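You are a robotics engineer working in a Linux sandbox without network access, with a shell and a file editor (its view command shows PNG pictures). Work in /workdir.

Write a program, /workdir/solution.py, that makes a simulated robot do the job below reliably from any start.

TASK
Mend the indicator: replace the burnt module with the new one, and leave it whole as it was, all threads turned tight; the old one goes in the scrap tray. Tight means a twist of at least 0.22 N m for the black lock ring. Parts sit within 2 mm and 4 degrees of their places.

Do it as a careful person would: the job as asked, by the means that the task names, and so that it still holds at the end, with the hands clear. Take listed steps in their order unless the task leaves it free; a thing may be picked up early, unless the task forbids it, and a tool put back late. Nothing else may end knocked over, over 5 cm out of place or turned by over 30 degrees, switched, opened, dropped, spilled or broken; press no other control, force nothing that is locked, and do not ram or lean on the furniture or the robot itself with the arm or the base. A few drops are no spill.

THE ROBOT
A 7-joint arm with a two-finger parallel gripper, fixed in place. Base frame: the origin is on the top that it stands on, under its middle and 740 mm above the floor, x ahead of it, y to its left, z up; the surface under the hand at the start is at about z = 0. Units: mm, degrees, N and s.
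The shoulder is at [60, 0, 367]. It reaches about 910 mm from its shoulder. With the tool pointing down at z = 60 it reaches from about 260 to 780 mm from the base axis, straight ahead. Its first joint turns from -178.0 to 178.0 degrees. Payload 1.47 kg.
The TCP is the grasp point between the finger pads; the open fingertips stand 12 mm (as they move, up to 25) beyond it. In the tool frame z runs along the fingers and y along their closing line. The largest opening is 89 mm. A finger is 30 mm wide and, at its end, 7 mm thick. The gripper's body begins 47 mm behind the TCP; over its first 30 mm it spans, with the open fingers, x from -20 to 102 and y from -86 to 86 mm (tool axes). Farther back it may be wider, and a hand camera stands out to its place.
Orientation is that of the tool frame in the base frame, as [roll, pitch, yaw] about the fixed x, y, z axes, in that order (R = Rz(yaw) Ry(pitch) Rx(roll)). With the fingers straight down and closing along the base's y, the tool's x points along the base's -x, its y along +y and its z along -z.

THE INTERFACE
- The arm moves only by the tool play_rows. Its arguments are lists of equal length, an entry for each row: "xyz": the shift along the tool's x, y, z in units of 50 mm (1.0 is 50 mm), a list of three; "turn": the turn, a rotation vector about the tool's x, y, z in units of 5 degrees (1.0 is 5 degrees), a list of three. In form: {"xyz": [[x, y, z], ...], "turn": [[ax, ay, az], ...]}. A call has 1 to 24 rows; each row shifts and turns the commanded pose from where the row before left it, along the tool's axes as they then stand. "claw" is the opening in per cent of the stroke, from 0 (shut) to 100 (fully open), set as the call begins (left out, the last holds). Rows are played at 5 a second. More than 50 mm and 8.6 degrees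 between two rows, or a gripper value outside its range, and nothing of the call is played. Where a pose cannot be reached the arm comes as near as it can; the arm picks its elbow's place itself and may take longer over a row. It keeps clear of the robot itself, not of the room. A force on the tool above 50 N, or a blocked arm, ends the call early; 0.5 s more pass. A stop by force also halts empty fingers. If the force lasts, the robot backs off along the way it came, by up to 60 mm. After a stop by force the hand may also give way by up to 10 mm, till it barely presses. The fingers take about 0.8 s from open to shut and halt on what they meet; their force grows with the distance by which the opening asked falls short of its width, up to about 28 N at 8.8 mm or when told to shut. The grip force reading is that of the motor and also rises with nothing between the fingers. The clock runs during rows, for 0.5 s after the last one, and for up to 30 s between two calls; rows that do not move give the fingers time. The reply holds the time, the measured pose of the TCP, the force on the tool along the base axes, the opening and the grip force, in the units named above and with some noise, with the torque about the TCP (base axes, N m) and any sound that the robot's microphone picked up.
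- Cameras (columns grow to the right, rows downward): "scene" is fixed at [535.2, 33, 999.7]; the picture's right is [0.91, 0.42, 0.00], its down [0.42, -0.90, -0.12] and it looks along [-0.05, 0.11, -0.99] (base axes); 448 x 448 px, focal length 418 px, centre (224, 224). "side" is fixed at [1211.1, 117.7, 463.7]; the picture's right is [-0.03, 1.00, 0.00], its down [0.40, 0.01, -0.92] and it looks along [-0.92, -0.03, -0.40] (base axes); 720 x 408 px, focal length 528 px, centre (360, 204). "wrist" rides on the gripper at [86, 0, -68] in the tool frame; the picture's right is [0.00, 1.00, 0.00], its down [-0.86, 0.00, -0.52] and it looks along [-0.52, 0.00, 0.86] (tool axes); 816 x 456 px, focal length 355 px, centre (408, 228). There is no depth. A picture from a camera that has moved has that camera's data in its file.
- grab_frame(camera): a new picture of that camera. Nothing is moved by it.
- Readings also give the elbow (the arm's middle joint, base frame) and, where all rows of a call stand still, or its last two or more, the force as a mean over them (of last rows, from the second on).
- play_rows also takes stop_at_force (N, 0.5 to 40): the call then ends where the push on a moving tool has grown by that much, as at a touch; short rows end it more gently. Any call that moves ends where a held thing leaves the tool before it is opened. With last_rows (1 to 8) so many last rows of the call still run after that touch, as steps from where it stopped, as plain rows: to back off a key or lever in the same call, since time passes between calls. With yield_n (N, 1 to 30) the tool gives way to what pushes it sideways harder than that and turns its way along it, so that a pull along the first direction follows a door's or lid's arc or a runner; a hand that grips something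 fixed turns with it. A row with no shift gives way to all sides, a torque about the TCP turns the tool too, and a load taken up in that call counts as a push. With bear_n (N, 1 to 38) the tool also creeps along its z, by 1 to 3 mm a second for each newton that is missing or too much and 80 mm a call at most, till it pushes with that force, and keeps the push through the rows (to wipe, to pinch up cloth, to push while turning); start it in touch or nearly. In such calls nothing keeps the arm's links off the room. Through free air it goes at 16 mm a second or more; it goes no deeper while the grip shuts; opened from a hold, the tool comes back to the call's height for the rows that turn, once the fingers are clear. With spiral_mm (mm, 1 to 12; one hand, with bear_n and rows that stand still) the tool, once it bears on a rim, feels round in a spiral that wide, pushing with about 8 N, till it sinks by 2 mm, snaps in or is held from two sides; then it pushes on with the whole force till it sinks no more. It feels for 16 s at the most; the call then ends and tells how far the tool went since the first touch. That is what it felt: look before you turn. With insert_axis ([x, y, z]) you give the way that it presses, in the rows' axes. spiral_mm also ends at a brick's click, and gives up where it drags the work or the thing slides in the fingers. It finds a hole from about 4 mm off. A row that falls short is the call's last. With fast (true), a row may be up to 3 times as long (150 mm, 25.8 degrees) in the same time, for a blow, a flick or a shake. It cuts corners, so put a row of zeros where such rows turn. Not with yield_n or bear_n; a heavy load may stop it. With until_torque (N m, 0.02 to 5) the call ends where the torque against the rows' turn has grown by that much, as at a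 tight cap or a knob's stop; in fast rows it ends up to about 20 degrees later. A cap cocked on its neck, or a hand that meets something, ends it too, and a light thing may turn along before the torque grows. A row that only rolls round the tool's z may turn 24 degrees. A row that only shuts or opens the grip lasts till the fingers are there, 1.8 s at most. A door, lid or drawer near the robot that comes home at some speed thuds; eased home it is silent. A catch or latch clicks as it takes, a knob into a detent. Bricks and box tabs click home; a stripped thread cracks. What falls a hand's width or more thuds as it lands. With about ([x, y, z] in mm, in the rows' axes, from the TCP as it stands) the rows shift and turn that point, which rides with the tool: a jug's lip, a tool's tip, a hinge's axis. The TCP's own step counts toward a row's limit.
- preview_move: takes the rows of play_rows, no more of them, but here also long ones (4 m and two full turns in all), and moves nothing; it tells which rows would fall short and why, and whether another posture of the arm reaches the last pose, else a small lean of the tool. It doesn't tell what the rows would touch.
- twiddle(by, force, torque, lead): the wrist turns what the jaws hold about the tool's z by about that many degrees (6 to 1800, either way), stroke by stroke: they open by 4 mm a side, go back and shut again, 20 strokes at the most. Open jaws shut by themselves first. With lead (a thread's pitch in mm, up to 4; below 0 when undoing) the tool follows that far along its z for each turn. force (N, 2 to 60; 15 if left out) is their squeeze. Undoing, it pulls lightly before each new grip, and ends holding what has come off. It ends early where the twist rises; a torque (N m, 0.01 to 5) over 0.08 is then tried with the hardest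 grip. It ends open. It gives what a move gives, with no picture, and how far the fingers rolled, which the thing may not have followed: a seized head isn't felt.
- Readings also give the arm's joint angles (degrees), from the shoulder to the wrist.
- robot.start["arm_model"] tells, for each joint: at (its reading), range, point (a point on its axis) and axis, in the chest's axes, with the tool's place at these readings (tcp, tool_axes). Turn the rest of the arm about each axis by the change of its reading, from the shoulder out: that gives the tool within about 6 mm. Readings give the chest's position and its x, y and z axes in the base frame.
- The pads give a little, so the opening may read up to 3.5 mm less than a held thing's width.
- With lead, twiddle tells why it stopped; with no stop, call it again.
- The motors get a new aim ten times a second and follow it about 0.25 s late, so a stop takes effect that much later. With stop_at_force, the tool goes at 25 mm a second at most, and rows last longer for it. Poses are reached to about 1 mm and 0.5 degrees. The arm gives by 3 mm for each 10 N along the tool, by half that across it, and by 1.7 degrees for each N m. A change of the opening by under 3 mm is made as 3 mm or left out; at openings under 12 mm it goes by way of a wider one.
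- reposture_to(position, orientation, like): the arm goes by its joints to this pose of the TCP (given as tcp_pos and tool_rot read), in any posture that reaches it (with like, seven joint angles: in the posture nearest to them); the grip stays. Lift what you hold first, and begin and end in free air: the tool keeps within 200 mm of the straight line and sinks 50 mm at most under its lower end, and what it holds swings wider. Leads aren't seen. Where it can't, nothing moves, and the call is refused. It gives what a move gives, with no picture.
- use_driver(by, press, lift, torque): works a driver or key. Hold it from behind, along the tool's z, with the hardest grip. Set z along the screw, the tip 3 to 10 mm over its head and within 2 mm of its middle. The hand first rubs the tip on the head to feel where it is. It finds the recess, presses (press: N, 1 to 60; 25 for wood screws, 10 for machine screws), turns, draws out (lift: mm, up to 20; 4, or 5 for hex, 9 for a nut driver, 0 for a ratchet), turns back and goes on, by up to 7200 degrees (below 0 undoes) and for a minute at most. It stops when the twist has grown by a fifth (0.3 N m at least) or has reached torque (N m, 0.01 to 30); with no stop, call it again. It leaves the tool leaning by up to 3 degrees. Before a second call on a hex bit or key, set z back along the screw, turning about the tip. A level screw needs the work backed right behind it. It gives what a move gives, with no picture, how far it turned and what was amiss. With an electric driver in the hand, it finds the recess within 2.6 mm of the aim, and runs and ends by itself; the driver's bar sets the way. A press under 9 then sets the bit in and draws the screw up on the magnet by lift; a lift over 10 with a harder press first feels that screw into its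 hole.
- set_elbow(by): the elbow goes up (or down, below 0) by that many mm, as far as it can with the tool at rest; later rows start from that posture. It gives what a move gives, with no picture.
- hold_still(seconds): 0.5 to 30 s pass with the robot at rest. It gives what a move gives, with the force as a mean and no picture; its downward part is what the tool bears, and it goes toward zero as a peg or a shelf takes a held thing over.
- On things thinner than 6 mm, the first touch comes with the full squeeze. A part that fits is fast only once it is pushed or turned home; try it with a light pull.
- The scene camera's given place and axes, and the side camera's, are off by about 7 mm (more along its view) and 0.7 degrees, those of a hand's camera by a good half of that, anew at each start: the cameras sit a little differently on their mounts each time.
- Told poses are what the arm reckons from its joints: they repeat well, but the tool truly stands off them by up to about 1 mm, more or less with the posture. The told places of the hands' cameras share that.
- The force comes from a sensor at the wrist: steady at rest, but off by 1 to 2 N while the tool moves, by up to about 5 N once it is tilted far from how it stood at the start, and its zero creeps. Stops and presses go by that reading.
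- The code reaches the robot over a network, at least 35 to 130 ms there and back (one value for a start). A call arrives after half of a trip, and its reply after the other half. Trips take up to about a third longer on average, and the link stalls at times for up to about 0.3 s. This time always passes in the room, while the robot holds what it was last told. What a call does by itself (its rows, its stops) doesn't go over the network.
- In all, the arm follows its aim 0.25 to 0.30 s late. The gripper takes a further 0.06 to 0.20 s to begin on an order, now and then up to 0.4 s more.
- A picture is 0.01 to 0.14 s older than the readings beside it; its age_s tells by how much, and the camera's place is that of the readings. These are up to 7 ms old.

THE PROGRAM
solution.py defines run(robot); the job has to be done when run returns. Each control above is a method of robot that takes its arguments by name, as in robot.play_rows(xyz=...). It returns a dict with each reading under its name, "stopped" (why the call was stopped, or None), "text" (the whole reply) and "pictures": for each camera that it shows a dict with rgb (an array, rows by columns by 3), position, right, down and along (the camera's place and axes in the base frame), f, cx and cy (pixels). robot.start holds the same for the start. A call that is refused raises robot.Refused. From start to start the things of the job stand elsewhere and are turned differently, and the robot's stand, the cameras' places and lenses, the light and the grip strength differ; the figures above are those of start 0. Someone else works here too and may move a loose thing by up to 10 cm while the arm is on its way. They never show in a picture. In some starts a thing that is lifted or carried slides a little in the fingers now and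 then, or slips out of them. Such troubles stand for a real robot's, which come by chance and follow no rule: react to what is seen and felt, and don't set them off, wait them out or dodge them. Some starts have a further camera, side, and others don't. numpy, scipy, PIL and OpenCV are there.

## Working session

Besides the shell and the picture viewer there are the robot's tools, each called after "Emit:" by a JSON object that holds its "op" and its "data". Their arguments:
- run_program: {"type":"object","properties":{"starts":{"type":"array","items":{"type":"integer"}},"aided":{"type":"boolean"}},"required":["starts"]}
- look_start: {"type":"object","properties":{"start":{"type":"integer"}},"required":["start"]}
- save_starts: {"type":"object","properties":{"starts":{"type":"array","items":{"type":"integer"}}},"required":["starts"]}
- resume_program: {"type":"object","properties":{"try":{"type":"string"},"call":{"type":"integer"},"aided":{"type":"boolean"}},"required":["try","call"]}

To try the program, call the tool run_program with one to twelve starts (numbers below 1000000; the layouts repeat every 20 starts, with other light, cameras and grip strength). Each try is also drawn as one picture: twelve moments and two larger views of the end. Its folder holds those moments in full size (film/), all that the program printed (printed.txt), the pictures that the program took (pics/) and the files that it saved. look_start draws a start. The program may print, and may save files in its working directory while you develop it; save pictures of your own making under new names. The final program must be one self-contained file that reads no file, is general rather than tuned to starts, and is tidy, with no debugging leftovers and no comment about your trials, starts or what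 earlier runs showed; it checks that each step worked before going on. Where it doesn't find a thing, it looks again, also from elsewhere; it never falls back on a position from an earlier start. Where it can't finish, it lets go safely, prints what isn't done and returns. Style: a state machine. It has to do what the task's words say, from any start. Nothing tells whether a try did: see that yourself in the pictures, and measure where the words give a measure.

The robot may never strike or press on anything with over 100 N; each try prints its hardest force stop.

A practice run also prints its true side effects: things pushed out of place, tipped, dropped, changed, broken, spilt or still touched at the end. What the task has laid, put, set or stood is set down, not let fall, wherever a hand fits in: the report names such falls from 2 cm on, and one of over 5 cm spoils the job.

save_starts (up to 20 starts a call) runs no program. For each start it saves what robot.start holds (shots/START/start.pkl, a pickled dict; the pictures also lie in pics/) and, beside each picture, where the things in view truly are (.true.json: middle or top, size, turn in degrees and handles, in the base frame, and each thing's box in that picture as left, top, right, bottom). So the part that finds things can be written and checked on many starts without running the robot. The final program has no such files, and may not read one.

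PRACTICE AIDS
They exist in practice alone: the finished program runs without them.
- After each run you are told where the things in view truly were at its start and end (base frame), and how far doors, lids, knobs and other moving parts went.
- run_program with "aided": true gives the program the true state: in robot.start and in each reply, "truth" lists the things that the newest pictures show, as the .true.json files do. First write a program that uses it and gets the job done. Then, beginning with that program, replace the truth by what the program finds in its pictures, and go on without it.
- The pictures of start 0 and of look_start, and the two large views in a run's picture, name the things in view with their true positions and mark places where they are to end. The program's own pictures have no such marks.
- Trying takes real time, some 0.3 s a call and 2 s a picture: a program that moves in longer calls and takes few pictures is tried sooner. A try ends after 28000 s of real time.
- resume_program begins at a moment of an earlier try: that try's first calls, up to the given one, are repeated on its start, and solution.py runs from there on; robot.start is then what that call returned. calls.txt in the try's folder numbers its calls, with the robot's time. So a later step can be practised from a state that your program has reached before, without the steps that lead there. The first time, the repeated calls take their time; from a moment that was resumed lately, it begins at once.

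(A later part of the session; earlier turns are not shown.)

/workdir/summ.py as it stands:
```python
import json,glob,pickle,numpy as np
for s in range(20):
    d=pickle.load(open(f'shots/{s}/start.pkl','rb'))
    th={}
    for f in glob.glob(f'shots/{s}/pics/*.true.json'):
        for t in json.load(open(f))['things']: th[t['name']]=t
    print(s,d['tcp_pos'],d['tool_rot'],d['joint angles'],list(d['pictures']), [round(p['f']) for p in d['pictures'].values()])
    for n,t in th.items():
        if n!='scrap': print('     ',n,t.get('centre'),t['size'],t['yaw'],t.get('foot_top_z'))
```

```bash
cd /workdir && cat src/d_bench.py src/f_find.py
```

```text
# ---------------------------------------------------------------- the bench

def rectangle(half, z):
    """Points and tangents along the sides of a level rectangle."""
    points, tangents = [], []
    for k, side in product((0, 1), (-1.0, 1.0)):
        along, across = np.eye(3)[k], np.eye(3)[1 - k]
        steps = np.arange(4.0 - half[k], half[k] - 3.9, 2.5)
        points.append(steps[:, None] * along + side * half[1 - k] * across + z * UP)
        tangents.append(np.tile(along, (len(steps), 1)))
    return np.vstack(points), np.vstack(tangents)


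class Fixture:
    """A thing that stands flat on the table; pose is its x, y and yaw.

    It is sought where a patch of its colour has about the right size, and told by its edges."""

    def __init__(self, name, colour):
        self.name, self.colour, self.pose = name, colour, None

    @staticmethod
    def place(pose, points):
        return at(pose, 0.0) + points @ turned(pose[2] * UP).T

    @staticmethod
    def local(pose, points):
        return (points - at(pose, 0.0)) @ turned(pose[2] * UP)

    def inside(self, points, half, margin=0.0):
        return np.all(np.abs(self.local(self.pose, points)[..., :2]) < np.add(half, margin), axis=-1)

    def match(self, view, pose, reach):
        """The best match within reach of pose: its score and its pose."""
        points, tangents = self.lines(self.local(pose, view.eye))
        middle = at(pose, 16.0)
        score, shift = view.scan(self.place(pose, points), tangents @ turned(pose[2] * UP).T, reach * view.scale(middle))
        return score, np.append(view.cast(view.project(middle) + shift, middle[2])[:2], pose[2])

    def refine(self, view, pose):
        pose = align([view], lambda values, _: self.lines(self.local(values, view.eye)),
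                     lambda values, _, points: self.place(values, points), (4.0, 4.0, 3.0), (4, 3, 2, 2), pose)
        return self.match(view, pose, 0.0)[0], pose

    def spot(self, view):
        """The score and the pose of the best match anywhere in the view."""
        found = [(0.0, None)]
        for middle in view.patches(view.colours[self.colour], *self.PATCH):
            rough = view.coarse if view.scale(middle) > 1.3 else view
            trials = [self.match(rough, np.append(middle[:2], yaw), self.REACH) for yaw in range(0, 180, 3)]
            found.append(self.refine(view, max(trials, key=first)[1]))
        return max(found, key=first)


class Lamp(Fixture):
    """The indicator's fixed part: a plate with two clamps that hold the threaded base."""

    HALF, PATCH, REACH = (70.0, 45.0), (70.0, 700.0, 3200.0), 14.0
    STACK = Shape([(0, 0), (30, 0), (30, 52), (22, 52), (22, 88), (0, 88)])
    TIGHT = 35.0

    def __init__(self, dome):
        super().__init__('indicator', 'amber')
        self.dome = dome
        rim = np.array([direction(angle) for angle in range(0, 360, 24)])
        bolts = [(at(xy, 14.5) + 3.5 * rim, np.cross(UP, rim)) for xy in product((-60.0, 60.0), (-35.0, 35.0))]
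        self.plate = [np.vstack(column) for column in zip(rectangle(self.HALF, 12.0), *bolts)]
        self.hull = np.array([*product((-72.0, 72.0), (-47.0, 47.0), (0.0, 15.0)), *product((-63.0, 63.0), (-26.0, 26.0), (48.0,))])

    def lines(self, eye):
        """The edges of the plate, its bolts and the upper part of the dome."""
        stack, dome = self.STACK.height / 2 * UP, self.dome.standing((0.0, 0.0), self.dome.seat)
        clear = ~self.STACK.hides(eye - stack, self.plate[0] - stack)
        points, tangents = self.dome.shape.lines(eye - dome, 2.0)
        upper = points[:, 2] > -9.0
        return np.vstack([self.plate[0][clear], dome + points[upper]]), np.vstack([self.plate[1][clear], tangents[upper]])

    def top(self, points, margin):
        away = apart(points, self.pose) - margin
        return np.select([away < 13.0, away < 26.0, self.inside(points, (63.0, 11.0), margin), self.inside(points, self.HALF, margin)],
                         [48.0, 44.0, 28.0, 12.0])

    def calibrate(self, views, mount, reaches):
        """Fits the camera's mount and the lamp's pose to all views; gives the mount and the middle score."""
        def lines(values, view):
            view.remount(values[:6])
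            return self.lines(self.local(values[6:], view.eye))

        def place(values, view, points):
            view.remount(values[:6])
            return self.place(values[6:], points)

        values = align(views, lines, place, (5, 5, 5, 0.5, 0.5, 0.5, 9, 9, 3), reaches, np.append(mount, self.pose))
        self.pose = values[6:]
        for view in views:
            view.remount(values[:6])
        return values[:6], np.median([self.match(view, self.pose, 0.0)[0] for view in views])


class Tray(Fixture):
    HALF, PATCH, REACH = (55.0, 50.0), (12.0, 2000.0, 17000.0), 36.0
    FLOOR, RIM, WALL = 4.0, 20.0, 3.0
    hull = np.array([*product((-57.0, 57.0), (-52.0, 52.0), (0.0, 21.0))])

    def lines(self, eye):
        return rectangle(self.HALF, self.RIM)

    def top(self, points, margin):
        return np.select([self.inside(points, self.HALF, -self.WALL - margin), self.inside(points, self.HALF, margin)],
                         [self.FLOOR, self.RIM])

    def follow(self, view):
        """Takes the tray's pose from a view; tells whether it shows there."""
        if self.pose is not None and self.match(view, self.pose, 1.5)[0] > 0.55:
            return True
        score, pose = self.spot(view)
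        if score > 0.55:
            self.pose = pose
        return score > 0.55


class Bench:
    """How high things stand on the table: those that are known by their shapes, all else as a relief."""

    CELL, UNSEEN = 10.0, 280.0
    STAND = (np.array([-160.0, -120.0]), np.array([135.0, 215.0]), 100.0)

    def __init__(self, lamp, trays, parts):
        self.lamp, self.trays, self.parts = lamp, trays, parts
        self.grid = np.stack(np.meshgrid(np.arange(-400.0, 1101.0, self.CELL), np.arange(-1000.0, 1001.0, self.CELL),
                                         indexing='ij'), axis=-1)
        self.carved = np.full(self.grid.shape[:2], self.UNSEEN)
        self.relief = self.carved.copy()

    @property
    def fixtures(self):
        return [fixture for fixture in (self.lamp, *self.trays) if fixture.pose is not None]

    def covers(self, view, fixtures, without=None):
        """A mask of these fixtures and of the parts whose places are known."""
        hulls = [fixture.place(fixture.pose, fixture.hull) for fixture in fixtures]
        hulls += [part.hull(part.centre, part.axis) for part in self.parts if part.centre is not None and part is not without]
        masks = [view.cover(hull) for hull in hulls if view.sees(hull).any()]
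        return ndimage.binary_dilation(np.any(masks, axis=0), iterations=5) if masks else np.zeros(view.rgb.shape[:2], bool)

    def carve(self, view):
        """Lowers the relief to the lowest level through which the view shows the mat or a known thing."""
        clear = ndimage.binary_opening((view.colours['mat'] > 0) | self.covers(view, self.fixtures), iterations=3)
        for level in np.arange(0.0, self.UNSEEN, 20.0):
            points = at(self.grid, level)
            free = (self.carved > level) & (view.sample(clear.astype(np.float32), view.project(points)) > 0.99)
            free[free] = view.sees(points[free])
            self.carved[free] = level
        self.relief = ndimage.maximum_filter(self.carved, 3)

    def rise(self, points):
        cells = np.round((points[..., :2] - self.grid[0, 0]) / self.CELL).astype(int)
        return self.relief[tuple(np.clip(cells, 0, np.subtract(self.relief.shape, 1)).T)]

    def top(self, points, margin=0.0, without=None):
        """The height of what stands at points, or within margin of them."""
        low, high, height = self.STAND
        stand = np.all((points[:, :2] > low - margin) & (points[:, :2] < high + margin), axis=1) * height
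        things = [thing.top(points, margin) for thing in (*self.fixtures, *self.parts) if thing is not without]
        return np.max([self.rise(points), stand, *things], axis=0)

    def floor(self, xy, without=None):
        return self.top(at(xy, 0.0)[None], 0.0, without)[0]

    def free_spots(self, near):
        """Places with bare mat all round them, the handiest first."""
        points = at(self.grid.reshape(-1, 2), 0.0)
        room = ndimage.distance_transform_edt((self.top(points) <= 0.0).reshape(self.relief.shape)).ravel() * self.CELL
        cost = (apart(points, self.lamp.pose) + 0.3 * apart(points, near) + 3.0 * np.maximum(90.0 - room, 0.0)
                + np.maximum(np.abs(apart(points, SHOULDER) - 470.0) - 130.0, 0.0))
        return [points[k] for k in np.argsort(cost) if room[k] > 55.0][:200]

    def strays(self, view, part):
        """Where the view shows something small that isn't accounted for."""
        plain = sum(view.colours[name] for name in ('mat', 'yellow', 'red')) > 0
        foreign = ndimage.binary_opening(~plain & ~self.covers(view, [self.lamp], part))
        return [middle for middle in view.patches(foreign, 10.0, 120.0, 5000.0) if view.sees(middle) and self.rise(middle) < 50.0]


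# ---------------------------------------------------------------- finding things

def every_axis():
    """Directions some 20 degrees apart."""
    counts = {15: 6, 30: 10, 50: 14, 70: 17, 90: 18, 110: 17, 130: 14, 150: 10, 165: 6}
    return [UP, -UP] + [direction(heading, lean) for lean, count in counts.items()
                        for heading in np.linspace(0.0, 360.0, count, endpoint=False)]


class Finder:
    """Finds the fixtures and the parts; where a thing does not show, it looks from elsewhere."""

    SURE, LIKELY = 0.66, 0.48
    FLAT, FIRM = (1.0, 1.0, 0.01, 0.01, 0.01, 0.01), (2.0, 2.0, 1.0, 2.0, 2.0, 2.0)
    LOOSE, HELD = (5.0, 5.0, 8.0, 10.0, 10.0, 10.0), (1.0, 0.3, 3.0, 0.3, 5.0, 0.01)

    def __init__(self, hand, eyes):
        self.hand, self.eyes, self.arm, self.bench = hand, eyes, hand.arm, hand.bench

    def look_round(self, pos, swings):
        views = []
        for swing in sorted(swings, key=lambda swing: swing * wrap(radial(pos) - self.arm.heading)):
            self.arm.move(pos, radial(pos) + swing)
            views.append(self.eyes.look())
        return views

    def first_views(self):
        yield self.eyes.look()
        yield self.eyes.overview()
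        for heading in (0.0, 50.0, -50.0, 100.0, -100.0):
            self.arm.unfold(SHOULDER + 440.0 * direction(heading))
            yield from self.look_round(self.arm.pos, (-90.0, 90.0))

    def survey(self):
        """Finds the lamp, calibrates the hand camera on it and maps its surroundings."""
        lamp, eyes = self.bench.lamp, self.eyes
        for view in self.first_views():
            score, pose = lamp.spot(view)
            if score < 0.55:
                continue
            self.arm.unfold(pose)
            high = self.look_round(at(pose, HIGH), (-100.0, -35.0, 35.0, 100.0))
            score, pose = max((lamp.spot(view) for view in high), key=first)
            if score < 0.55:
                continue
            lamp.pose = pose
            eyes.mount, _ = lamp.calibrate(high, np.zeros(6), (10, 8, 6, 4, 3, 2, 2))
            self.take_in(*high)
            low = [self.view_of(at(lamp.pose, 60.0), 75.0, radial(lamp.pose) + swing)
                   for swing in sorted((-100.0, -35.0, 35.0, 100.0), key=lambda swing: swing * wrap(radial(pose) - self.arm.heading))]
            eyes.mount, score = lamp.calibrate(high + low, eyes.mount, (6, 4, 3, 2, 2, 1.5, 1.5))
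            if score > 0.55:
                return
        raise Missing('the indicator is nowhere to be seen')

    def take_in(self, *views):
        for view, tray in product(views, self.bench.trays):
            tray.follow(view)
        for view in views:
            self.bench.carve(view)

    def view_of(self, point, distance, wish, shun=None):
        self.hand.hover(*self.hand.vantage(point, distance, wish, shun))
        return self.eyes.look()

    def wide_views(self, point):
        """Views of the surroundings of point, then of the whole bench."""
        lamp = self.bench.lamp.pose
        middles = [at(point, 0.0), at(lamp, 0.0), *(SHOULDER * (1, 1, 0) + 480.0 * direction(radial(lamp) + swing) for swing in (35, -35))]
        for (middle, distance), swing in product(zip(middles, (190.0, 280.0, HIGH, HIGH)), (-90.0, 90.0, 0.0)):
            try:
                pose = self.hand.vantage(middle, distance, radial(middle) + swing)
            except Trouble:
                continue
            self.hand.hover(*pose)
            view = self.eyes.look()
            self.take_in(view)
            yield view

    def find_tray(self, tray):
        """Makes sure of a tray's pose from close by."""
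        def confirmed():
            view = self.view_of(at(tray.pose, 0.0), 120.0, radial(tray.pose))
            self.take_in(view)
            return tray.follow(view)

        if tray.pose is not None and confirmed():
            return
        for view in self.wide_views(self.bench.lamp.pose if tray.pose is None else tray.pose):
            if tray.follow(view) and confirmed():
                return
        raise Missing(f'the {tray.name} is nowhere to be seen')

    def judge(self, part, views, centre, axis, spread):
        """Fits a pose to all views; gives its likeness with it, which is nil where another part is known to lie."""
        centre, axis = part.fit([view.coarse for view in views], centre, axis, spread, (4, 3, 2))
        centre, axis = part.fit(views, centre, axis, spread, (3, 2.5, 2, 1.5, 1.5))
        taken = apart(centre, self.bench.lamp.pose) > 5.0 and any(apart(other.centre, centre) < 6.0 for other in part.screens(centre))
        return 0.0 if taken else np.mean([part.likeness(view, centre, axis) for view in views]), centre, axis

    def guess(self, part, views, xy, reach, count):
        """The likeliest poses near xy, in any attitude and on anything that stands there."""
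        levels = [self.bench.floor(xy, part)]
        if apart(xy, self.bench.lamp.pose) < 90.0:
            levels = {0.0, 12.0, 28.0, 54.0, 66.0, 78.0, 44.0, part.seat}
        scans = [(*part.scan(view.coarse, at(xy, level + part.shape.depth(axis)), axis, reach), axis)
                 for view, level, axis in product(views, levels, every_axis())]
        return [self.judge(part, views, centre, axis, self.LOOSE) for _, centre, axis in sorted(scans, key=first, reverse=True)[:count]]

    def study(self, part, centre, axis, wish):
        """Looks closely from two sides. Gives the views, and the part's pose if it shows near centre."""
        main = self.hand.vantage(centre, 70.0, wish)[1]
        side = main + (70.0 if wrap(main - radial(centre)) < 0.0 else -70.0)
        views = [self.view_of(centre, 70.0, side, main), self.view_of(centre, 70.0, wish)]
        for tray in self.bench.trays:
            tray.follow(views[1])
        best = max((self.judge(part, views, start, axis, self.FIRM)
                    for start in (centre, part.scan(views[1].coarse, centre, axis, 30.0)[1])), key=first)
        if best[0] < self.SURE:
            other = max(self.guess(part, views, centre, 40.0, 24), key=first)
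            best = other if other[0] > best[0] + 0.04 else best
        return views, self.level(part, views, *best[1:]) if best[0] > self.LIKELY else None

    def level(self, part, views, centre, axis):
        """Makes a pose exact where the part plainly stands on the mat or in a tray."""
        standing = part.standing(centre, self.bench.floor(centre, part))
        if apart(centre, self.bench.lamp.pose) > 60.0 and tilt(axis) < 5.0 and abs(centre[2] - standing[2]) < 1.6:
            return part.fit(views, standing, UP, self.FLAT, (2.5, 2, 1.5))
        return centre, axis

    def find(self, part, wish):
        """Finds a part: where it was last, else among the stray things that wider views show."""
        last = part.centre
        views, pose = self.study(part, last, part.axis, wish)
        tried = []
        for view in chain(views[::-1], self.wide_views(last)) if pose is None else ():
            strays = [stray for stray in self.bench.strays(view, part) if all(apart(stray, other) > 15.0 for other in tried)]
            guesses = [max(self.guess(part, [view], stray, 22.0, 4), key=first) for stray in strays]
            for score, centre, axis in sorted(guesses, key=first, reverse=True):
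                if pose is None and score > 0.45 and len(tried) < 5:
                    tried.append(centre)
                    pose = self.study(part, centre, axis, wish)[1]
            if pose is not None:
                break
        if pose is None:
            raise Missing(f'the {part.name} is nowhere to be seen')
        part.centre, part.axis = pose

    def measure(self, part, centre, axis):
        """The place of a part between the fingers whose height and axis are known."""
        view = self.eyes.look()
        found, _ = part.fit([view], centre, axis, self.FLAT, (4, 3, 2.5, 2, 1.5, 1.5))
        return found if apart(found, centre) < 3.0 and part.likeness(view, found, axis) > 0.3 else centre

    def check_load(self):
        """Follows the load if it has slid in the fingers."""
        hand, rot, view = self.hand, self.arm.rot, self.eyes.look()
        part, (centre, axis) = hand.load, hand.load_pose()
        best = (part.likeness(view, centre, axis) + 0.08, centre, axis)
        for sink, turn in product((0.0, 3.0, 6.0, 10.0), (0.0, -8.0, 8.0, -16.0, 16.0)):
            pose = part.fit([view], centre - sink * UP, turned(turn * rot[:, 1]) @ axis, self.HELD, axes=rot)
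            best = max(best, (part.likeness(view, *pose) - 0.002 * (sink + abs(turn)), *pose), key=first)
        hand.hold(part, *best[1:])
```

```bash
cd /workdir && cat dev/rec.py dev/lib.py dev/kin.py; python3 summ.py | head -40
```

```text
# ---- development recorder (not part of the final program)
import pickle as _pk, time as _tm
np.set_printoptions(precision=2, suppress=True, linewidth=200)
_TRUE={'new module':'new module','burnt module':'burnt module','reflector':'reflector cup','diffuser':'white diffuser','dome':'amber dome','lock ring':'black lock ring'}
_S=dict(n=0, truth={}, job=None, clock=0.0, tag='', reply=None, save=True, frame=None)
def _t(part):
    t=_S['truth'].get(_TRUE[part.name]); return t and (t['centre'], 'tilt', t['tilt'], 'yaw', t['yaw'])
def _log(*a): print('%6.1f'%_S['clock'], *a)
class _Robot:
    def __init__(s, r): s.r=r; s.start=r.start; s.Refused=r.Refused
    def __getattr__(s, name):
        f=getattr(s.r, name)
        def call(**kw):
            r=f(**kw); _S['clock']=r.get('clock', _S['clock'])
            if name=='grab_frame': _S['truth']={t['name']:t for t in r.get('truth', [])}; _S['frame']=r['pictures'][kw['camera']]
            else: _S['reply']=r
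            st=r.get('stopped')
            if st and 'asked' not in st: _log('   STOP', name, st[:200], r.get('tcp_pos'), r.get('ft_force'))
            for k,v in r.items():
                if ('sound' in k or 'heard' in k) and v: _log('   SOUND', k, v)
            return r
        return call
def _wrap(cls, name, after=None, before=None):
    f=getattr(cls, name)
    def g(self, *a, **k):
        m=before(self, *a, **k) if before else None
        r=f(self, *a, **k)
        if after: after(self, r, m, *a, **k)
        return r
    setattr(cls, name, g)
def _look(self, v, m):
    _S['n']+=1; j=_S['job']; p=dict(_S['frame']); rgb=p.pop('rgb'); v.n=_S['n']
    if _S['save']:
        held=j.hand.load and (j.hand.load.name, *j.hand.load_pose())
        _pk.dump(dict(pic=p, png=cv2.imencode('.png', np.asarray(rgb))[1], eye=v.told_eye, pos=v.hand[0], rot=v.hand[1], width=v.hand[2], mount=self.mount, truth=_S['truth'], held=held,
                      parts={q.name:(q.centre,q.axis) for q in j.parts}, lamp=j.lamp.pose), open('shot_%03d_%s.pkl'%(_S['n'], _S['tag']), 'wb'))
_wrap(Eyes, 'look', _look)
def _state(name):
    def b(j):
        p=j.agenda[0][0].name.replace(' ','') if j.agenda else ''
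        _S['tag']=name+'_'+p; _log(name.upper(), p, 'q', np.round(_S['reply']['joint angles']) if _S['reply'] else '')
    _wrap(Job, name, None, b)
for _n in 'survey unscrew locate pick park scrap seat tighten verify leave'.split(): _state(_n)
_wrap(Lamp, 'calibrate', lambda s, r, m, *a: _log('  cal', r[0], 'score %.2f'%r[1], s.pose, _t(s.dome)))
_J=[]
_wrap(Finder, 'judge', lambda s, r, m, *a: _J.append(r))
def _study(s, r, m, part, *a):
    b=max(_J, key=first); _log('  study', part.name, 'like %.2f/%.2f n%d'%(max(x[0] for x in _J[:2]), b[0], len(_J)), 'raw', b[1], 'tilt %.1f'%tilt(b[2]), '->', r[1] and r[1][0], '#%d'%_S['n'], 'T', _t(part)); _J.clear()
_wrap(Finder, 'study', _study, lambda *a: _J.clear())
_wrap(Arm, 'lift_elbow', lambda s, r, m: m is not s.elbow and _log('  elbow', m, s.elbow, np.round(_S['reply']['joint angles'])), lambda s: s.elbow)
Job.PATIENCE = 9
_wrap(Finder, 'measure', lambda s, r, m, part, c, ax: _log('  measure', part.name, r, 'd', r-c, 'tcp', s.arm.pos, 'h %.1f p %.1f w %.1f'%(s.arm.heading, s.arm.pitch, s.arm.width), '#%d'%_S['n'], 'T', _t(part)))
_wrap(Finder, 'check_load', lambda s, r, m: _log('  load', s.hand.load_pose()[0], 'moved', s.hand.offset-m[0], 'lean %.1f>%.1f'%(righting(m[1]), righting(s.hand.lean)), 'w', s.arm.width, '#%d'%_S['n'], 'T', _t(s.hand.load)), lambda s: (s.hand.offset, s.hand.lean))
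_wrap(Finder, 'find_tray', lambda s, r, m, t: _log('  tray', t.name, t.pose, 'T', (_S['truth'].get(t.name) or {}).get('centre')))
def _feel(s, r, m, shift, *a):
    h=_S['job'].hand; x=''
    if h.load is not None:
        c=h.load_pose()[0]; x='foot %.1f'%(c[2]-h.load.shape.height/2)
        if apart(c, _S['job'].lamp.pose)<5: x+=' off %s'%(c-_S['job'].lamp.pose)[:2]
    _log('  feel %.1f'%shift[2], r, s.pos, 'p %.1f'%s.pitch, _S['reply']['ft_force'], x)
_wrap(Arm, 'feel', _feel)
_wrap(Job, 'turn_ring', lambda s, r, m, *a, **k: _log('  turn', a, k, r, 'by %.1f'%wrap(m-s.arm.heading), s.arm.pos, _S['reply']['ft_force'], 'Tz', s.arm.twist, 'w', s.arm.width), lambda s, *a, **k: s.arm.heading)
_HOOKS=[]
def run(robot):
    j=_S['job']=Job(_Robot(robot))
    for h in _HOOKS: h(j)
    j.run(); _log('end; setbacks', j.setbacks, 'cpu %.0f'%_tm.process_time())
import glob, json, sys, os, pickle, time
for f in sorted(glob.glob('/workdir/src/*.py')): exec(compile(open(f).read(), f, 'exec'))
np.set_printoptions(precision=2,suppress=True,linewidth=180)
def pic(path):
    c=json.load(open(path.replace('.png','.json')))
    c={k:(np.array(v) if isinstance(v,list) else v) for k,v in c.items()}
    c['rgb']=cv2.cvtColor(cv2.imread(path),cv2.COLOR_BGR2RGB); return c
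def wview(path, width=88.8, mount=None):
    p=pic(path); right,down,along=p['right'],p['down'],p['along']
    rot=np.stack([-0.519*along-0.855*down,right,0.855*along-0.519*down],1)
    v=View(p,None,(p['position']-rot@np.array([86.4,0,-67.7]),rot,width)); v.label=os.path.basename(path)
    if mount is not None: v.remount(mount)
    return v
def load(pat, mount=None):
    out=[]
    for f in sorted(glob.glob(pat)):
        d=pickle.load(open(f,'rb'))
        if 'png' in d: d['pic']['rgb']=cv2.imdecode(d['png'],1)
        v=View(d['pic'],d.get('eye'),(d['pos'],d['rot'],d['width']) if d['pic']['rgb'].shape[1]==816 else None)
        m=d.get('mount') if mount is None else mount
        if m is not None and v.hand is not None: v.remount(m)
        v.truth=d['truth']; v.label=os.path.basename(f)[5:-4]; v.d=d; out.append(v)
    return out
def overlay(v, P, box=None, k=3, col=(255,0,255), im=None, pad=25, gamma=.8):
    uv=v.project(P)
    if box is None: box=(int(max(0,uv[:,0].min()-pad)),int(max(0,uv[:,1].min()-pad)),int(uv[:,0].max()+pad),int(uv[:,1].max()+pad))
    if im is None: im=crop(v,box,k,gamma)
    for u in ((uv-box[:2]+.5)*k-.5): cv2.circle(im,(int(round(u[0])),int(round(u[1]))),0 if k<3 else 1,col,-1)
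    return im
def crop(v,box,k=2,gamma=.8):
    im=cv2.resize((255*(v.rgb[box[1]:box[3],box[0]:box[2]]/255)**gamma).astype(np.uint8),None,fx=k,fy=k,interpolation=cv2.INTER_CUBIC if k>=1 else cv2.INTER_AREA)
    cv2.putText(im,getattr(v,'label',''),(3,12),0,.4,(255,255,0),1); return im
def sheet(ims, cols, path='/tmp/a.png'):
    w=max(i.shape[1] for i in ims); h=max(i.shape[0] for i in ims); M=np.zeros((h*((len(ims)+cols-1)//cols),w*min(cols,len(ims)),3),np.uint8)
    for k,i in enumerate(ims): M[k//cols*h:k//cols*h+i.shape[0],k%cols*w:k%cols*w+i.shape[1]]=i
    cv2.imwrite(path,M[...,::-1])
TRUE={'new module':'new module','burnt module':'burnt module','reflector':'reflector cup','diffuser':'white diffuser','dome':'amber dome','lock ring':'black lock ring'}
PART=dict(zip(('new','burnt','refl','diff','dome','ring'),lamp_parts()))
import numpy as np, pickle
from scipy.spatial.transform import Rotation as Rot
d=pickle.load(open('/workdir/shots/0/start.pkl','rb')); m=d['arm_model']
def fk(q, m=m):
    R=np.eye(3); t=np.zeros(3); pts=[]; axs=[]
    for qi,a0,p,ax in zip(q,m['at'],m['point'],m['axis']):
        p=np.array(p); ax=np.array(ax); ax/=np.linalg.norm(ax)
        pts.append(R@p+t); axs.append(R@ax)
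        Ri=Rot.from_rotvec(ax*(qi-a0),degrees=True).as_matrix()
        t=R@(p-Ri@p)+t; R=R@Ri
    return R@np.array(m['tcp'])+t+[0,0,367], R@np.array(m['tool_axes']).T, np.array(pts)+[0,0,367], np.array(axs)
if __name__=='__main__':
    p,R,pts,axs=fk([0]*7); np.set_printoptions(precision=2,suppress=True)
    print(p,R,pts,axs,sep='\n')
    for s in (1,2,9,16):
        e=pickle.load(open(f'/workdir/shots/{s}/start.pkl','rb')); print(fk(e['joint angles'])[0], e['tcp_pos'], e['arm_model']['range'][:2])
0 [452.6, 98.4, 344.2] [-179.9, 0.1, 179.9] [93.7, -39.5, -64.7, 125.4, -36.3, 77.0, -135.3] ['scene', 'wrist', 'side'] [418, 355, 528]
      new module [682.0, 67.0, 11.0] [22.0, 22.0, 14.0] -154.0 [4.0, 18.0]
      amber dome [450.0, 70.0, 65.0] [49.0, 49.0, 43.0] 180.0 [44.0, 87.0]
      black lock ring [450.0, 70.0, 43.0] [58.0, 58.0, 16.0] 180.0 [35.0, 51.0]
      spares tray [682.0, 67.0, 10.0] [110.0, 100.0, 20.0] -154.0 [0.0, 20.0]
      scrap tray [230.0, -20.0, 10.0] [110.0, 100.0, 20.0] 180.0 [0.0, 20.0]
      leaflet [405.0, -258.0, 133.0] [420.0, 193.0, 265.0] 172.0 [0.0, 265.0]
1 [31.2, -464.6, 318.5] [179.9, 0.0, -180.0] [-93.8, -0.2, 0.3, 118.5, 0.0, 61.7, 86.4] ['scene', 'wrist', 'side'] [615, 355, 560]
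      new module [191.0, -401.0, 11.0] [22.0, 22.0, 14.0] 5.0 [4.0, 18.0]
      amber dome [400.0, -370.0, 65.0] [49.0, 49.0, 43.0] 0.0 [44.0, 87.0]
      black lock ring [400.0, -370.0, 43.0] [58.0, 58.0, 16.0] 0.0 [35.0, 51.0]
      spares tray [191.0, -401.0, 10.0] [110.0, 100.0, 20.0] 5.0 [0.0, 20.0]
2 [461.1, -38.6, 288.9] [180.0, -0.1, 180.0] [83.9, 59.0, -108.4, 129.5, 54.9, 83.2, 131.3] ['scene', 'wrist', 'side'] [424, 355, 560]
      new module [678.0, -21.0, 11.0] [22.0, 22.0, 14.0] -158.0 [4.0, 18.0]
      amber dome [450.0, -30.0, 65.0] [49.0, 49.0, 43.0] 180.0 [44.0, 87.0]
      black lock ring [450.0, -30.0, 43.0] [58.0, 58.0, 16.0] 180.0 [35.0, 51.0]
      spares tray [678.0, -21.0, 10.0] [110.0, 100.0, 20.0] -158.0 [0.0, 20.0]
      scrap tray [230.0, -120.0, 10.0] [110.0, 100.0, 20.0] 180.0 [0.0, 20.0]
      leaflet [327.0, -358.0, 133.0] [420.0, 193.0, 265.0] -175.0 [0.0, 265.0]
3 [378.9, 359.5, 320.2] [-180.0, 0.0, 180.0] [42.6, 2.5, 6.0, 115.2, -0.3, 62.2, -131.3] ['scene', 'wrist', 'side'] [536, 355, 560]
      new module [732.0, 13.0, 11.0] [22.0, 22.0, 14.0] -179.0 [4.0, 18.0]
      amber dome [550.0, 70.0, 65.0] [49.0, 49.0, 43.0] 180.0 [44.0, 87.0]
      black lock ring [550.0, 70.0, 43.0] [58.0, 58.0, 16.0] 180.0 [35.0, 51.0]
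4 [478.3, 236.9, 305.3] [180.0, 0.0, 180.0] [12.3, 3.6, 17.6, 116.6, -1.2, 60.0, -149.5] ['scene', 'wrist', 'side'] [615, 355, 560]
      new module [657.0, -25.0, 11.0] [22.0, 22.0, 14.0] -156.0 [4.0, 18.0]
      amber dome [500.0, 20.0, 65.0] [49.0, 49.0, 43.0] 180.0 [44.0, 87.0]
      black lock ring [500.0, 20.0, 43.0] [58.0, 58.0, 16.0] 180.0 [35.0, 51.0]
      spares tray [657.0, -25.0, 10.0] [110.0, 100.0, 20.0] -156.0 [0.0, 20.0]
5 [407.6, 131.5, 285.0] [180.0, 0.0, -179.9] [75.4, -25.7, -51.0, 139.7, -23.1, 59.3, -140.4] ['scene', 'wrist', 'side'] [459, 355, 560]
      new module [782.0, 29.0, 11.0] [22.0, 22.0, 14.0] 167.0 [4.0, 18.0]
      amber dome [550.0, 70.0, 65.0] [49.0, 49.0, 43.0] -180.0 [44.0, 87.0]
      black lock ring [550.0, 70.0, 43.0] [58.0, 58.0, 16.0] -180.0 [35.0, 51.0]
      scrap tray [330.0, -20.0, 10.0] [110.0, 100.0, 20.0] -180.0 [0.0, 20.0]
      leaflet [534.0, -216.0, 133.0] [420.0, 193.0, 265.0] 173.0 [0.0, 265.0]
6 [459.6, -15.0, 359.0] [180.0, 0.1, 179.9] [79.2, -43.8, -63.0, 124.0, -38.6, 81.7, -149.0] ['scene', 'wrist', 'side'] [498, 355, 560]
      new module [732.0, 0.0, 11.0] [22.0, 22.0, 14.0] 162.0 [4.0, 18.0]
      amber dome [550.0, 120.0, 65.0] [49.0, 49.0, 43.0] 180.0 [44.0, 87.0]
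      black lock ring [550.0, 120.0, 43.0] [58.0, 58.0, 16.0] 180.0 [35.0, 51.0]
      leaflet [483.0, -216.0, 133.0] [420.0, 193.0, 265.0] 175.0 [0.0, 265.0]
      scrap tray [330.0, 30.0, 10.0] [110.0, 100.0, 20.0] 180.0 [0.0, 20.0]Exception ignored on flushing sys.stdout:
BrokenPipeError: [Errno 32] Broken pipe
```

```bash
cd /workdir && cut -c1-230 runs/020_start39/printed.txt | head -230
```

```text
   0.0 SURVEY lockring q 
  23.7   cal [  2.69   4.16 -10.6   -0.17  -0.02   0.2 ] score 0.94 [349.84 -80.63  -0.09] ([350.0, -80.0, 65.0], 'tilt', 0, 'yaw', 180.0)
  39.4   cal [  1.11   3.53 -10.52  -0.1   -0.61   1.24] score 0.93 [350.09 -80.95   1.06] ([350.0, -80.0, 65.0], 'tilt', 0, 'yaw', 180.0)
  39.4 UNSCREW lockring q [-11.  -7.  -5. 163.  -2.  24. 102.]
  44.2   feel -21.5 False [350.6 -81.4  59.9] p -0.1 [0.0, 0.0, -0.1] 
  51.3   turn (-160.0, 20.0) {} False by -160.3 [350.7 -79.7  59.7] [2.3, 2.2, -0.2] Tz -0.03 w 57.6
  61.8   turn (-160.0, 20.0) {} False by -160.3 [350.3 -79.7  59.9] [1.7, 2.5, 0.9] Tz -0.03 w 57.2
  72.4   turn (-160.0, 20.0) {} False by -160.5 [350.5 -79.7  61.2] [1.8, 2.0, -0.1] Tz -0.02 w 56.8
  82.9   turn (-160.0, 20.0) {} False by -160.3 [350.8 -79.7  61.9] [1.5, 1.8, 0.6] Tz 0.02 w 57.2
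  84.0   feel 5.0 True [350.8 -79.7  61.9] p 0.1 [2.1, 2.0, -0.2] 
  96.5   turn (-160.0, 20.0) {} False by -160.7 [350.7 -79.7  63.8] [1.1, 4.3, 1.4] Tz -0.03 w 57.6
  97.6   feel 5.0 True [350.6 -79.8  63.8] p 0.2 [1.8, 1.7, 0.0] 
 107.8   turn (-160.0, 20.0) {} False by -160.4 [350.6 -80.4  64.6] [0.1, 3.1, -0.1] Tz 0.0 w 58.0
 109.5   feel 5.0 False [349.5 -81.   69.4] p 0.3 [-0.4, -0.3, -0.6] 
 109.5 PARK lockring q [-51.  13.  27. 161. -34.  10. -56.]
 117.2   load [400.49  50.1   62.6 ] moved [ 0. -0. -0.] lean 0.3>0.3 w 58.0 #10 T ([400.0, 49.0, 63.0], 'tilt', 1, 'yaw', -39.0)
 120.8   feel -47.6 False [400.8  49.4  31.4] p 0.4 [-0.1, -0.1, -0.5] foot 6.8
 123.2   feel -14.0 True [400.5  49.6  24.2] p 0.4 [0.0, 0.0, 0.0] foot -0.4
 125.8 LOCATE lockring q [-36.  18.  36. 152. -42.  17.  75.]
 134.9   study lock ring like 0.76/0.76 n2 raw [400.45  50.13   7.97] tilt 0.4 -> [400.44  50.13   8.  ] #12 T ([400.0, 49.0, 8.0], 'tilt', 0, 'yaw', -39.0)
 134.9 PICK dome q [-38.  18.  38. 152. -39.  17.  72.]
 142.3   feel -35.3 False [350.  -80.7  84.1] p 0.1 [-0.2, 0.0, -0.4] 
 150.2   measure dome [351.15 -80.73  65.5 ] d [ 0.97 -0.11  0.  ] tcp [350.6 -80.7  81.9] h -15.3 p 0.1 w 41.6 #13 T ([350.0, -81.0, 65.0], 'tilt', 0, 'yaw', 179.0)
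 150.2 PARK dome q [-63.  10.  40. 161. -31.  13.  22.]
 156.7   load [ 349.62 -199.78   76.9 ] moved [0. 0. 0.] lean 0.1>0.1 w 41.6 #14 T ([349.0, -200.0, 77.0], 'tilt', 0, 'yaw', -171.0)
 160.5   feel -48.4 False [ 349.8 -200.4   45.2] p -0.0 [-0.1, 0.0, -0.6] foot 7.3
 163.1   feel -14.0 True [ 349.9 -200.    37.5] p -0.0 [-0.4, 0.0, -0.2] foot -0.4
 165.8 LOCATE dome q [-77.  19.  35. 151. -37.  17.  -1.]
 181.9   elbow [100.9 178.  602. ] [ 22.   59.  656.1] [-45. -23.  16. 156.  -2.  40.  47.]
 188.8   study dome like 0.89/0.89 n2 raw [ 351.83 -200.46   23.15] tilt 4.0 -> [ 351.83 -200.46   23.15] #16 T ([350.0, -200.0, 21.0], 'tilt', 0, 'yaw', -172.0)
 188.8 PICK diffuser q [-30.  11.  -4. 153.   2.  16. -30.]
 195.3   feel -21.4 False [350.6 -80.2  91.3] p -0.1 [-0.1, 0.0, -0.4] 
 199.1   measure diffuser [351.21 -81.27  69.85] d [ 1.16 -0.2  -0.  ] tcp [349.8 -81.   90.4] h -15.6 p -0.1 w 35.6 #17 T ([351.0, -81.0, 70.0], 'tilt', 0, 'yaw', 179.0)
 199.1 PARK diffuser q [-18.   4.   3. 163.  -1.  13.   1.]
 204.8   load [499.85 -40.88  63.26] moved [-0.  0. -0.] lean -0.1>-0.1 w 35.6 #18 T ([499.0, -41.0, 63.0], 'tilt', 0, 'yaw', -170.0)
 208.4   feel -48.4 False [498.5 -40.6  35.2] p 0.3 [0.0, 0.0, -0.5] foot 6.8
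 211.0   feel -14.0 True [498.  -40.6  28.2] p 0.2 [0.0, 0.1, -0.2] foot -0.2
 213.8 LOCATE diffuser q [-10.  24.   4. 135.  -6.  22.   4.]
 223.2   study diffuser like 0.85/0.85 n2 raw [499.08 -40.58   6.65] tilt 0.8 -> [499.66 -40.52   7.85] #20 T ([499.0, -40.0, 8.0], 'tilt', 0, 'yaw', -170.0)
 223.2 PICK reflector q [-10.  24.   4. 134.  -5.  22.   4.]
 230.1   feel -27.2 False [349.8 -82.   76.1] p -0.2 [0.0, 0.0, -0.4] 
 235.4   measure reflector [350.28 -81.26  56.  ] d [ 0.16 -0.41 -0.  ] tcp [350.3 -80.9  74.9] h -16.0 p 0.3 w 35.2 #21 T ([350.0, -81.0, 56.0], 'tilt', 0, 'yaw', 179.0)
 235.4 PARK reflector q [-16.   9.   0. 163.  -0.   8.   0.]
 241.3   load [509.7   59.91  66.8 ] moved [0. 0. 0.] lean 0.3>0.3 w 35.2 #22 T ([509.0, 60.0, 67.0], 'tilt', 0, 'yaw', -157.0)
 244.8   feel -47.8 False [509.9  60.2  37.9] p 0.5 [0.1, 0.1, -0.8] foot 7.0
 247.3   feel -14.0 True [510.1  60.   30.5] p 0.5 [-0.3, 0.1, -0.2] foot -0.4
 250.2 LOCATE reflector q [ -2.  25.   9. 132. -10.  23.   8.]
 259.3   study reflector like 0.81/0.81 n2 raw [509.94  60.2   10.45] tilt 1.4 -> [510.19  60.17  12.  ] #24 T ([510.0, 60.0, 12.0], 'tilt', 0, 'yaw', -157.0)
 259.3 PICK burntmodule q [ -2.  25.   8. 132.  -9.  24.   7.]
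 266.1   feel -17.5 False [350.1 -81.1  77.4] p -0.2 [0.1, 0.2, -0.6] 
 269.4   measure burnt module [349.69 -81.09  50.7 ] d [-0.34  0.06  0.  ] tcp [349.9 -81.1  75.3] h -15.5 p -0.2 w 21.6 #25 T ([350.0, -81.0, 51.0], 'tilt', 0, 'yaw', 180.0)
 269.4 SCRAP burntmodule q [-16.   9.   1. 162.  -1.   9.   1.]
 274.2   tray scrap tray [ 135.58 -171.63    1.08] T [130.0, -170.0, 10.0]
 278.7   load [ 136.   -189.68   62.2 ] moved [-0.  0.  0.] lean -0.2>-0.2 w 21.6 #27 T ([136.0, -189.0, 62.0], 'tilt', 0, 'yaw', 129.0)
 282.0   feel -44.5 False [ 136.1 -190.    42.6] p -0.2 [0.2, 0.1, -0.7] foot 11.3
 284.4   feel -14.0 True [ 136.2 -190.3   35.3] p -0.2 [0.1, 0.1, -0.7] foot 4.0
 286.9 LOCATE burntmodule q [-61.  -5. -14. 181. -16.   4.   8.]
 299.0   study burnt module like 0.81/0.81 n2 raw [ 135.62 -190.5    11.04] tilt 1.4 -> [ 135.66 -190.39   10.7 ] #29 T ([136.0, -190.0, 11.0], 'tilt', 0, 'yaw', 129.0)
 299.0 LOCATE newmodule q [-38.  -5. -45. 179. -38.   5.  22.]
 305.7   elbow [-202.    68.1  491. ] [-202.    68.1  491. ] [-22. -73. -40. 166. -39.  84.  35.]
 313.6   tray spares tray [ 502.64 -206.99    7.98] T [503.0, -206.0, 10.0]
 317.8   elbow [  97.  -171.2  607.8] [130. -80. 645.] [ 110.  -13. -133.  120.  -12.   51.  -21.]
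 336.7   study new module like 0.80/0.80 n2 raw [ 504.68 -208.2    13.79] tilt 1.6 -> [ 504.68 -208.2    13.79] #32 T ([503.0, -206.0, 11.0], 'tilt', 0, 'yaw', -172.0)
 336.7 PICK newmodule q [ 124.  -34. -150.  122.  -31.   32.   22.]
 342.0   feel -39.8 False [ 504.6 -208.5   40. ] p -0.1 [0.0, 0.2, -1.1] 
 347.3   measure new module [ 503.81 -208.73   13.8 ] d [-0.51  0.24  0.  ] tcp [ 504.8 -209.1   38.6] h -25.0 p 0.1 w 21.6 #33 T ([502.0, -207.0, 11.0], 'tilt', 0, 'yaw', -172.0)
 347.3 SEAT newmodule q [ 127.  -40. -155.  120.  -37.   28.   26.]
 352.4   load [350.25 -82.38  66.48] moved [-0.  0.  0.] lean 1.5>1.5 w 21.6 #34 T ([349.0, -80.0, 65.0], 'tilt', 1, 'yaw', -162.0)
 358.5   feel -11.0 True [351.4 -81.5  78.6] p 1.7 [1.3, -0.5, -1.8] foot 47.1 off [ 0.9  -0.66]
 360.6   load [350.64 -80.72  66.88] moved [-0.  0. -0.] lean 1.5>1.5 w 21.6 #35 T ([349.0, -79.0, 65.0], 'tilt', 1, 'yaw', -163.0)
 364.2   feel -11.0 True [350.8 -80.9  81.6] p 1.4 [0.3, 0.2, -1.4] foot 50.1 off [0.26 0.27]
 366.3   load [349.81 -80.67  66.48] moved [-0.  0. -0.] lean 1.5>1.5 w 21.6 #36 T ([348.0, -79.0, 65.0], 'tilt', 1, 'yaw', -162.0)
 371.5   feel -11.0 True [351.8 -81.3  77.7] p 1.3 [0.4, -0.1, -1.0] foot 46.2 off [ 1.16 -0.33]
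 373.6   load [351.05 -81.28  66.98] moved [-0.  0.  0.] lean 1.5>1.5 w 21.6 #37 T ([350.0, -80.0, 65.0], 'tilt', 1, 'yaw', -162.0)
 379.1   feel -11.0 True [349.2 -81.1  81.6] p 1.4 [0.4, 0.2, -1.1] foot 50.1 off [-1.34  0.07]
 381.2   load [349.04 -80.42  67.38] moved [-0.  0. -0.] lean 1.5>1.5 w 21.6 #38 T ([347.0, -79.0, 66.0], 'tilt', 0, 'yaw', -163.0)
 386.4   feel -11.0 True [351.8 -81.7  77.8] p 1.4 [0.3, 0.3, -1.0] foot 46.3 off [ 1.26 -0.53]
 388.4   load [351.34 -81.52  66.98] moved [-0.  0.  0.] lean 1.5>1.5 w 21.6 #39 T ([350.0, -80.0, 65.0], 'tilt', 0, 'yaw', -162.0)
 392.1   feel -11.0 True [348.9 -80.7  81.6] p 1.7 [0.2, 0.6, -0.8] foot 50.1 off [-1.6   0.14]
seat: the new module does not go into its seat
 393.1 PARK newmodule q [ 107.   -7. -130.  164.  -28.   11.   20.]
 397.3   load [290.19  50.16  61.88] moved [-0. -0. -0.] lean 1.5>1.5 w 21.6 #40 T ([288.0, 51.0, 60.0], 'tilt', 0, 'yaw', -134.0)
 401.1   feel -48.0 False [290.7  50.5  38.7] p 1.4 [0.6, 0.7, -1.1] foot 7.2
 403.4   feel -14.0 True [291.1  49.9  32.2] p 1.3 [0.0, 0.5, 0.2] foot 0.7
 406.1 LOCATE newmodule q [101.   7. -72. 172.  54.   7. -37.]
 412.7   elbow [ 76.9 119.2 640.2] [101.   69.  653.9] [ 97.   9. -68. 171.  55.  10.  32.]
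 416.6   study new module like 0.86/0.86 n2 raw [291.84  49.88   8.36] tilt 2.1 -> [291.84  49.88   8.36] #42 T ([290.0, 51.0, 7.0], 'tilt', 0, 'yaw', -134.0)
the new module is not yet where it is to go
 416.6 PICK newmodule q [ 81.   3. -59. 174.  28.   5. -18.]
 423.9   feel -45.7 False [291.   49.3  34.9] p -0.1 [0.6, 0.6, -1.2] 
 427.2   measure new module [291.56  50.06   8.36] d [-0.26  0.09  0.  ] tcp [291.4  50.   34. ] h 12.1 p 0.2 w 21.6 #43 T ([290.0, 50.0, 7.0], 'tilt', 0, 'yaw', -134.0)
 427.2 SEAT newmodule q [ 36.  20.  -5. 160.  95.   2. -76.]
 432.8   load [350.56 -81.72  66.08] moved [-0.  0.  0.] lean 2.3>2.3 w 21.6 #44 T ([349.0, -82.0, 65.0], 'tilt', 2, 'yaw', -162.0)
 436.9   feel -11.0 True [349.8 -80.5  78.3] p 2.3 [0.5, 0.5, -0.7] foot 46.0 off [0.77 0.13]
 439.0   load [351.32 -80.68  66.58] moved [-0.  0. -0.] lean 2.3>2.3 w 21.6 #45 T ([350.0, -81.0, 65.0], 'tilt', 2, 'yaw', -162.0)
 443.8   feel -11.0 True [349.3 -81.1  81.5] p 2.3 [0.9, 1.0, -1.0] foot 49.2 off [ 0.27 -0.47]
 445.9   load [349.47 -81.05  67.1 ] moved [-0.41 -0.05 -0.33] lean 2.3>5.5 w 21.6 #46 T ([348.0, -81.0, 65.0], 'tilt', 2, 'yaw', -162.0)
 449.0   feel -11.0 True [349.1 -80.2  79.6] p 5.5 [0.2, 0.7, -1.2] foot 47.7 off [1.03 0.22]
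 451.1   load [351.04 -80.91  66.97] moved [ 0. -0.  0.] lean 5.5>5.5 w 21.6 #47 T ([350.0, -81.0, 65.0], 'tilt', 4, 'yaw', -162.0)
 453.8   feel -11.0 True [347.7 -80.4  81.4] p 5.6 [1.2, 1.1, -0.6] foot 49.5 off [-0.32  0.01]
 455.8   load [349.37 -80.84  66.98] moved [ 0.  0. -0.] lean 5.5>5.5 w 21.6 #48 T ([348.0, -81.0, 65.0], 'tilt', 4, 'yaw', -162.0)
 463.1   feel -11.0 True [349.5 -80.2  78.5] p 5.0 [0.6, 1.0, -0.8] foot 46.6 off [1.25 0.37]
 465.2   load [350.85 -80.94  66.76] moved [ 0. -0.  0.] lean 5.5>5.5 w 21.6 #49 T ([350.0, -81.0, 65.0], 'tilt', 3, 'yaw', -162.0)
 468.4   feel -11.0 True [347.8 -80.   79.8] p 5.7 [1.7, 1.4, -1.6] foot 47.9 off [-0.16  0.49]
seat: the new module does not go into its seat
 469.4 PARK newmodule q [ -55.   24.   54.  146.  122.  -25. -115.]
 473.5   load [290.5   50.22  62.08] moved [-0. -0. -0.] lean 5.5>5.5 w 21.6 #50 T ([289.0, 49.0, 60.0], 'tilt', 4, 'yaw', -134.0)
 477.1   feel -48.3 False [288.1  49.4  39.2] p 5.3 [0.5, 0.7, -1.3] foot 7.3
 478.9   feel -14.0 True [287.7  49.3  34.5] p 5.3 [0.7, 0.5, -0.4] foot 2.6
 482.0 LOCATE newmodule q [ -11.   12.   38.  158.  129.  -12. -116.]
 491.3   study new module like 0.87/0.87 n2 raw [288.18  51.15   6.06] tilt 2.0 -> [288.47  51.23   6.7 ] #52 T ([289.0, 51.0, 7.0], 'tilt', 0, 'yaw', -134.0)
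the new module is not yet where it is to go
 491.3 PICK newmodule q [ -22.   22.   48.  152.  129.  -21. -119.]
 498.0   feel -47.8 False [289.   50.9  32.4] p -0.1 [0.4, 0.7, -1.1] 
 504.4   measure new module [288.02  51.07   6.7 ] d [-0.47 -0.09 -0.  ] tcp [288.8  51.2  32.1] h 12.2 p -0.3 w 21.6 #53 T ([289.0, 51.0, 7.0], 'tilt', 0, 'yaw', -134.0)
 504.4 SEAT newmodule q [  8.  24.  20. 154. 111.  -8. -97.]
 509.4   load [350.42 -80.64  67.  ] moved [-0.  0. -0.] lean -0.3>-0.3 w 21.6 #54 T ([351.0, -81.0, 67.0], 'tilt', 0, 'yaw', -162.0)
 512.8   feel -11.0 True [350.7 -80.3  78.2] p -0.3 [-0.1, 1.0, -1.6] foot 46.1 off [-0.17  0.82]
 514.9   load [349.53 -80.63  67.  ] moved [ 0. -0.  0.] lean -0.3>-0.3 w 21.6 #55 T ([350.0, -81.0, 67.0], 'tilt', 0, 'yaw', -162.0)
 520.2   feel -11.0 True [351.1 -80.6  78.9] p -0.5 [0.0, 0.9, -1.3] foot 46.8 off [0.13 0.49]
 522.3   load [350.83 -81.26  66.2 ] moved [ 0. -0. -0.] lean -0.3>-0.3 w 21.6 #56 T ([351.0, -82.0, 66.0], 'tilt', 0, 'yaw', -162.0)
 527.6   feel -11.0 True [351.2 -81.   79.4] p -0.3 [0.1, 0.7, -0.9] foot 47.3 off [0.37 0.24]
 529.7   load [350.67 -80.37  66.3 ] moved [-0.  0.  0.] lean -0.3>-0.3 w 21.6 #57 T ([351.0, -81.0, 66.0], 'tilt', 0, 'yaw', -162.0)
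 535.4   feel -11.0 True [350.2 -81.   76.3] p -0.3 [0.4, 0.7, -0.7] foot 44.2 off [-0.63  0.24]
 537.9 LOCATE newmodule q [ -55.   30.   51.  137.  133.  -32. -130.]
 547.2   study new module like 0.93/0.93 n2 raw [349.58 -80.44  50.64] tilt 4.4 -> [349.58 -80.44  50.64] #59 T ([350.0, -81.0, 51.0], 'tilt', 0, 'yaw', -162.0)
 547.2 LOCATE reflector q [ -61.   28.   57.  136.  138.  -35. -135.]
locate: the arm does not get there
 551.0 LOCATE reflector q [ -47.   82.   80.  111.   94.  -78. -175.]
 552.8   elbow [ 297. -176.  402.] [ 297. -176.  402.] [ -47.   81.   80.  112.   94.  -78. -175.]
locate: the arm does not get there
 553.6 LOCATE reflector q [ -48.   87.   84.  112.   90.  -84. -175.]
 555.4   elbow [ 297.1 -180.2  375. ] [ 297.  -179.9  380.9] [ -47.   86.   83.  112.   91.  -82. -175.]
locate: the arm does not get there
 556.2 LOCATE reflector q [ -47.   86.   83.  112.   91.  -82. -175.]
 558.0   elbow [ 297.  -179.9  380.9] [ 296.9 -179.   388. ] [ -47.   84.   82.  112.   92.  -81. -175.]
locate: the arm does not get there
 558.8 LOCATE reflector q [ -47.   84.   82.  111.   93.  -80. -176.]
 560.6   elbow [ 296.9 -178.9  392. ] [ 296.9 -178.9  392. ] [ -47.   84.   82.  111.   93.  -80. -176.]
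locate: the arm does not get there
 561.4 LOCATE reflector q [ -47.   84.   82.  111.   92.  -81. -176.]
 563.2   elbow [ 297.1 -179.2  388.1] [ 297.1 -179.2  388.1] [ -47.   84.   82.  111.   92.  -81. -176.]
locate: the arm does not get there
 564.0 LEAVE reflector q [ -47.   84.   82.  111.   92.  -81. -176.]
 565.8   elbow [ 297.1 -179.2  388.1] [ 297.1 -179.2  388.1] [ -47.   84.   82.  111.   92.  -81. -176.]
not done: seat the reflector
not done: seat the diffuser
not done: seat the dome
not done: seat the lock ring
not done: the lock ring is not seen to be home and tight
 568.6 end; setbacks 10 cpu 12
```

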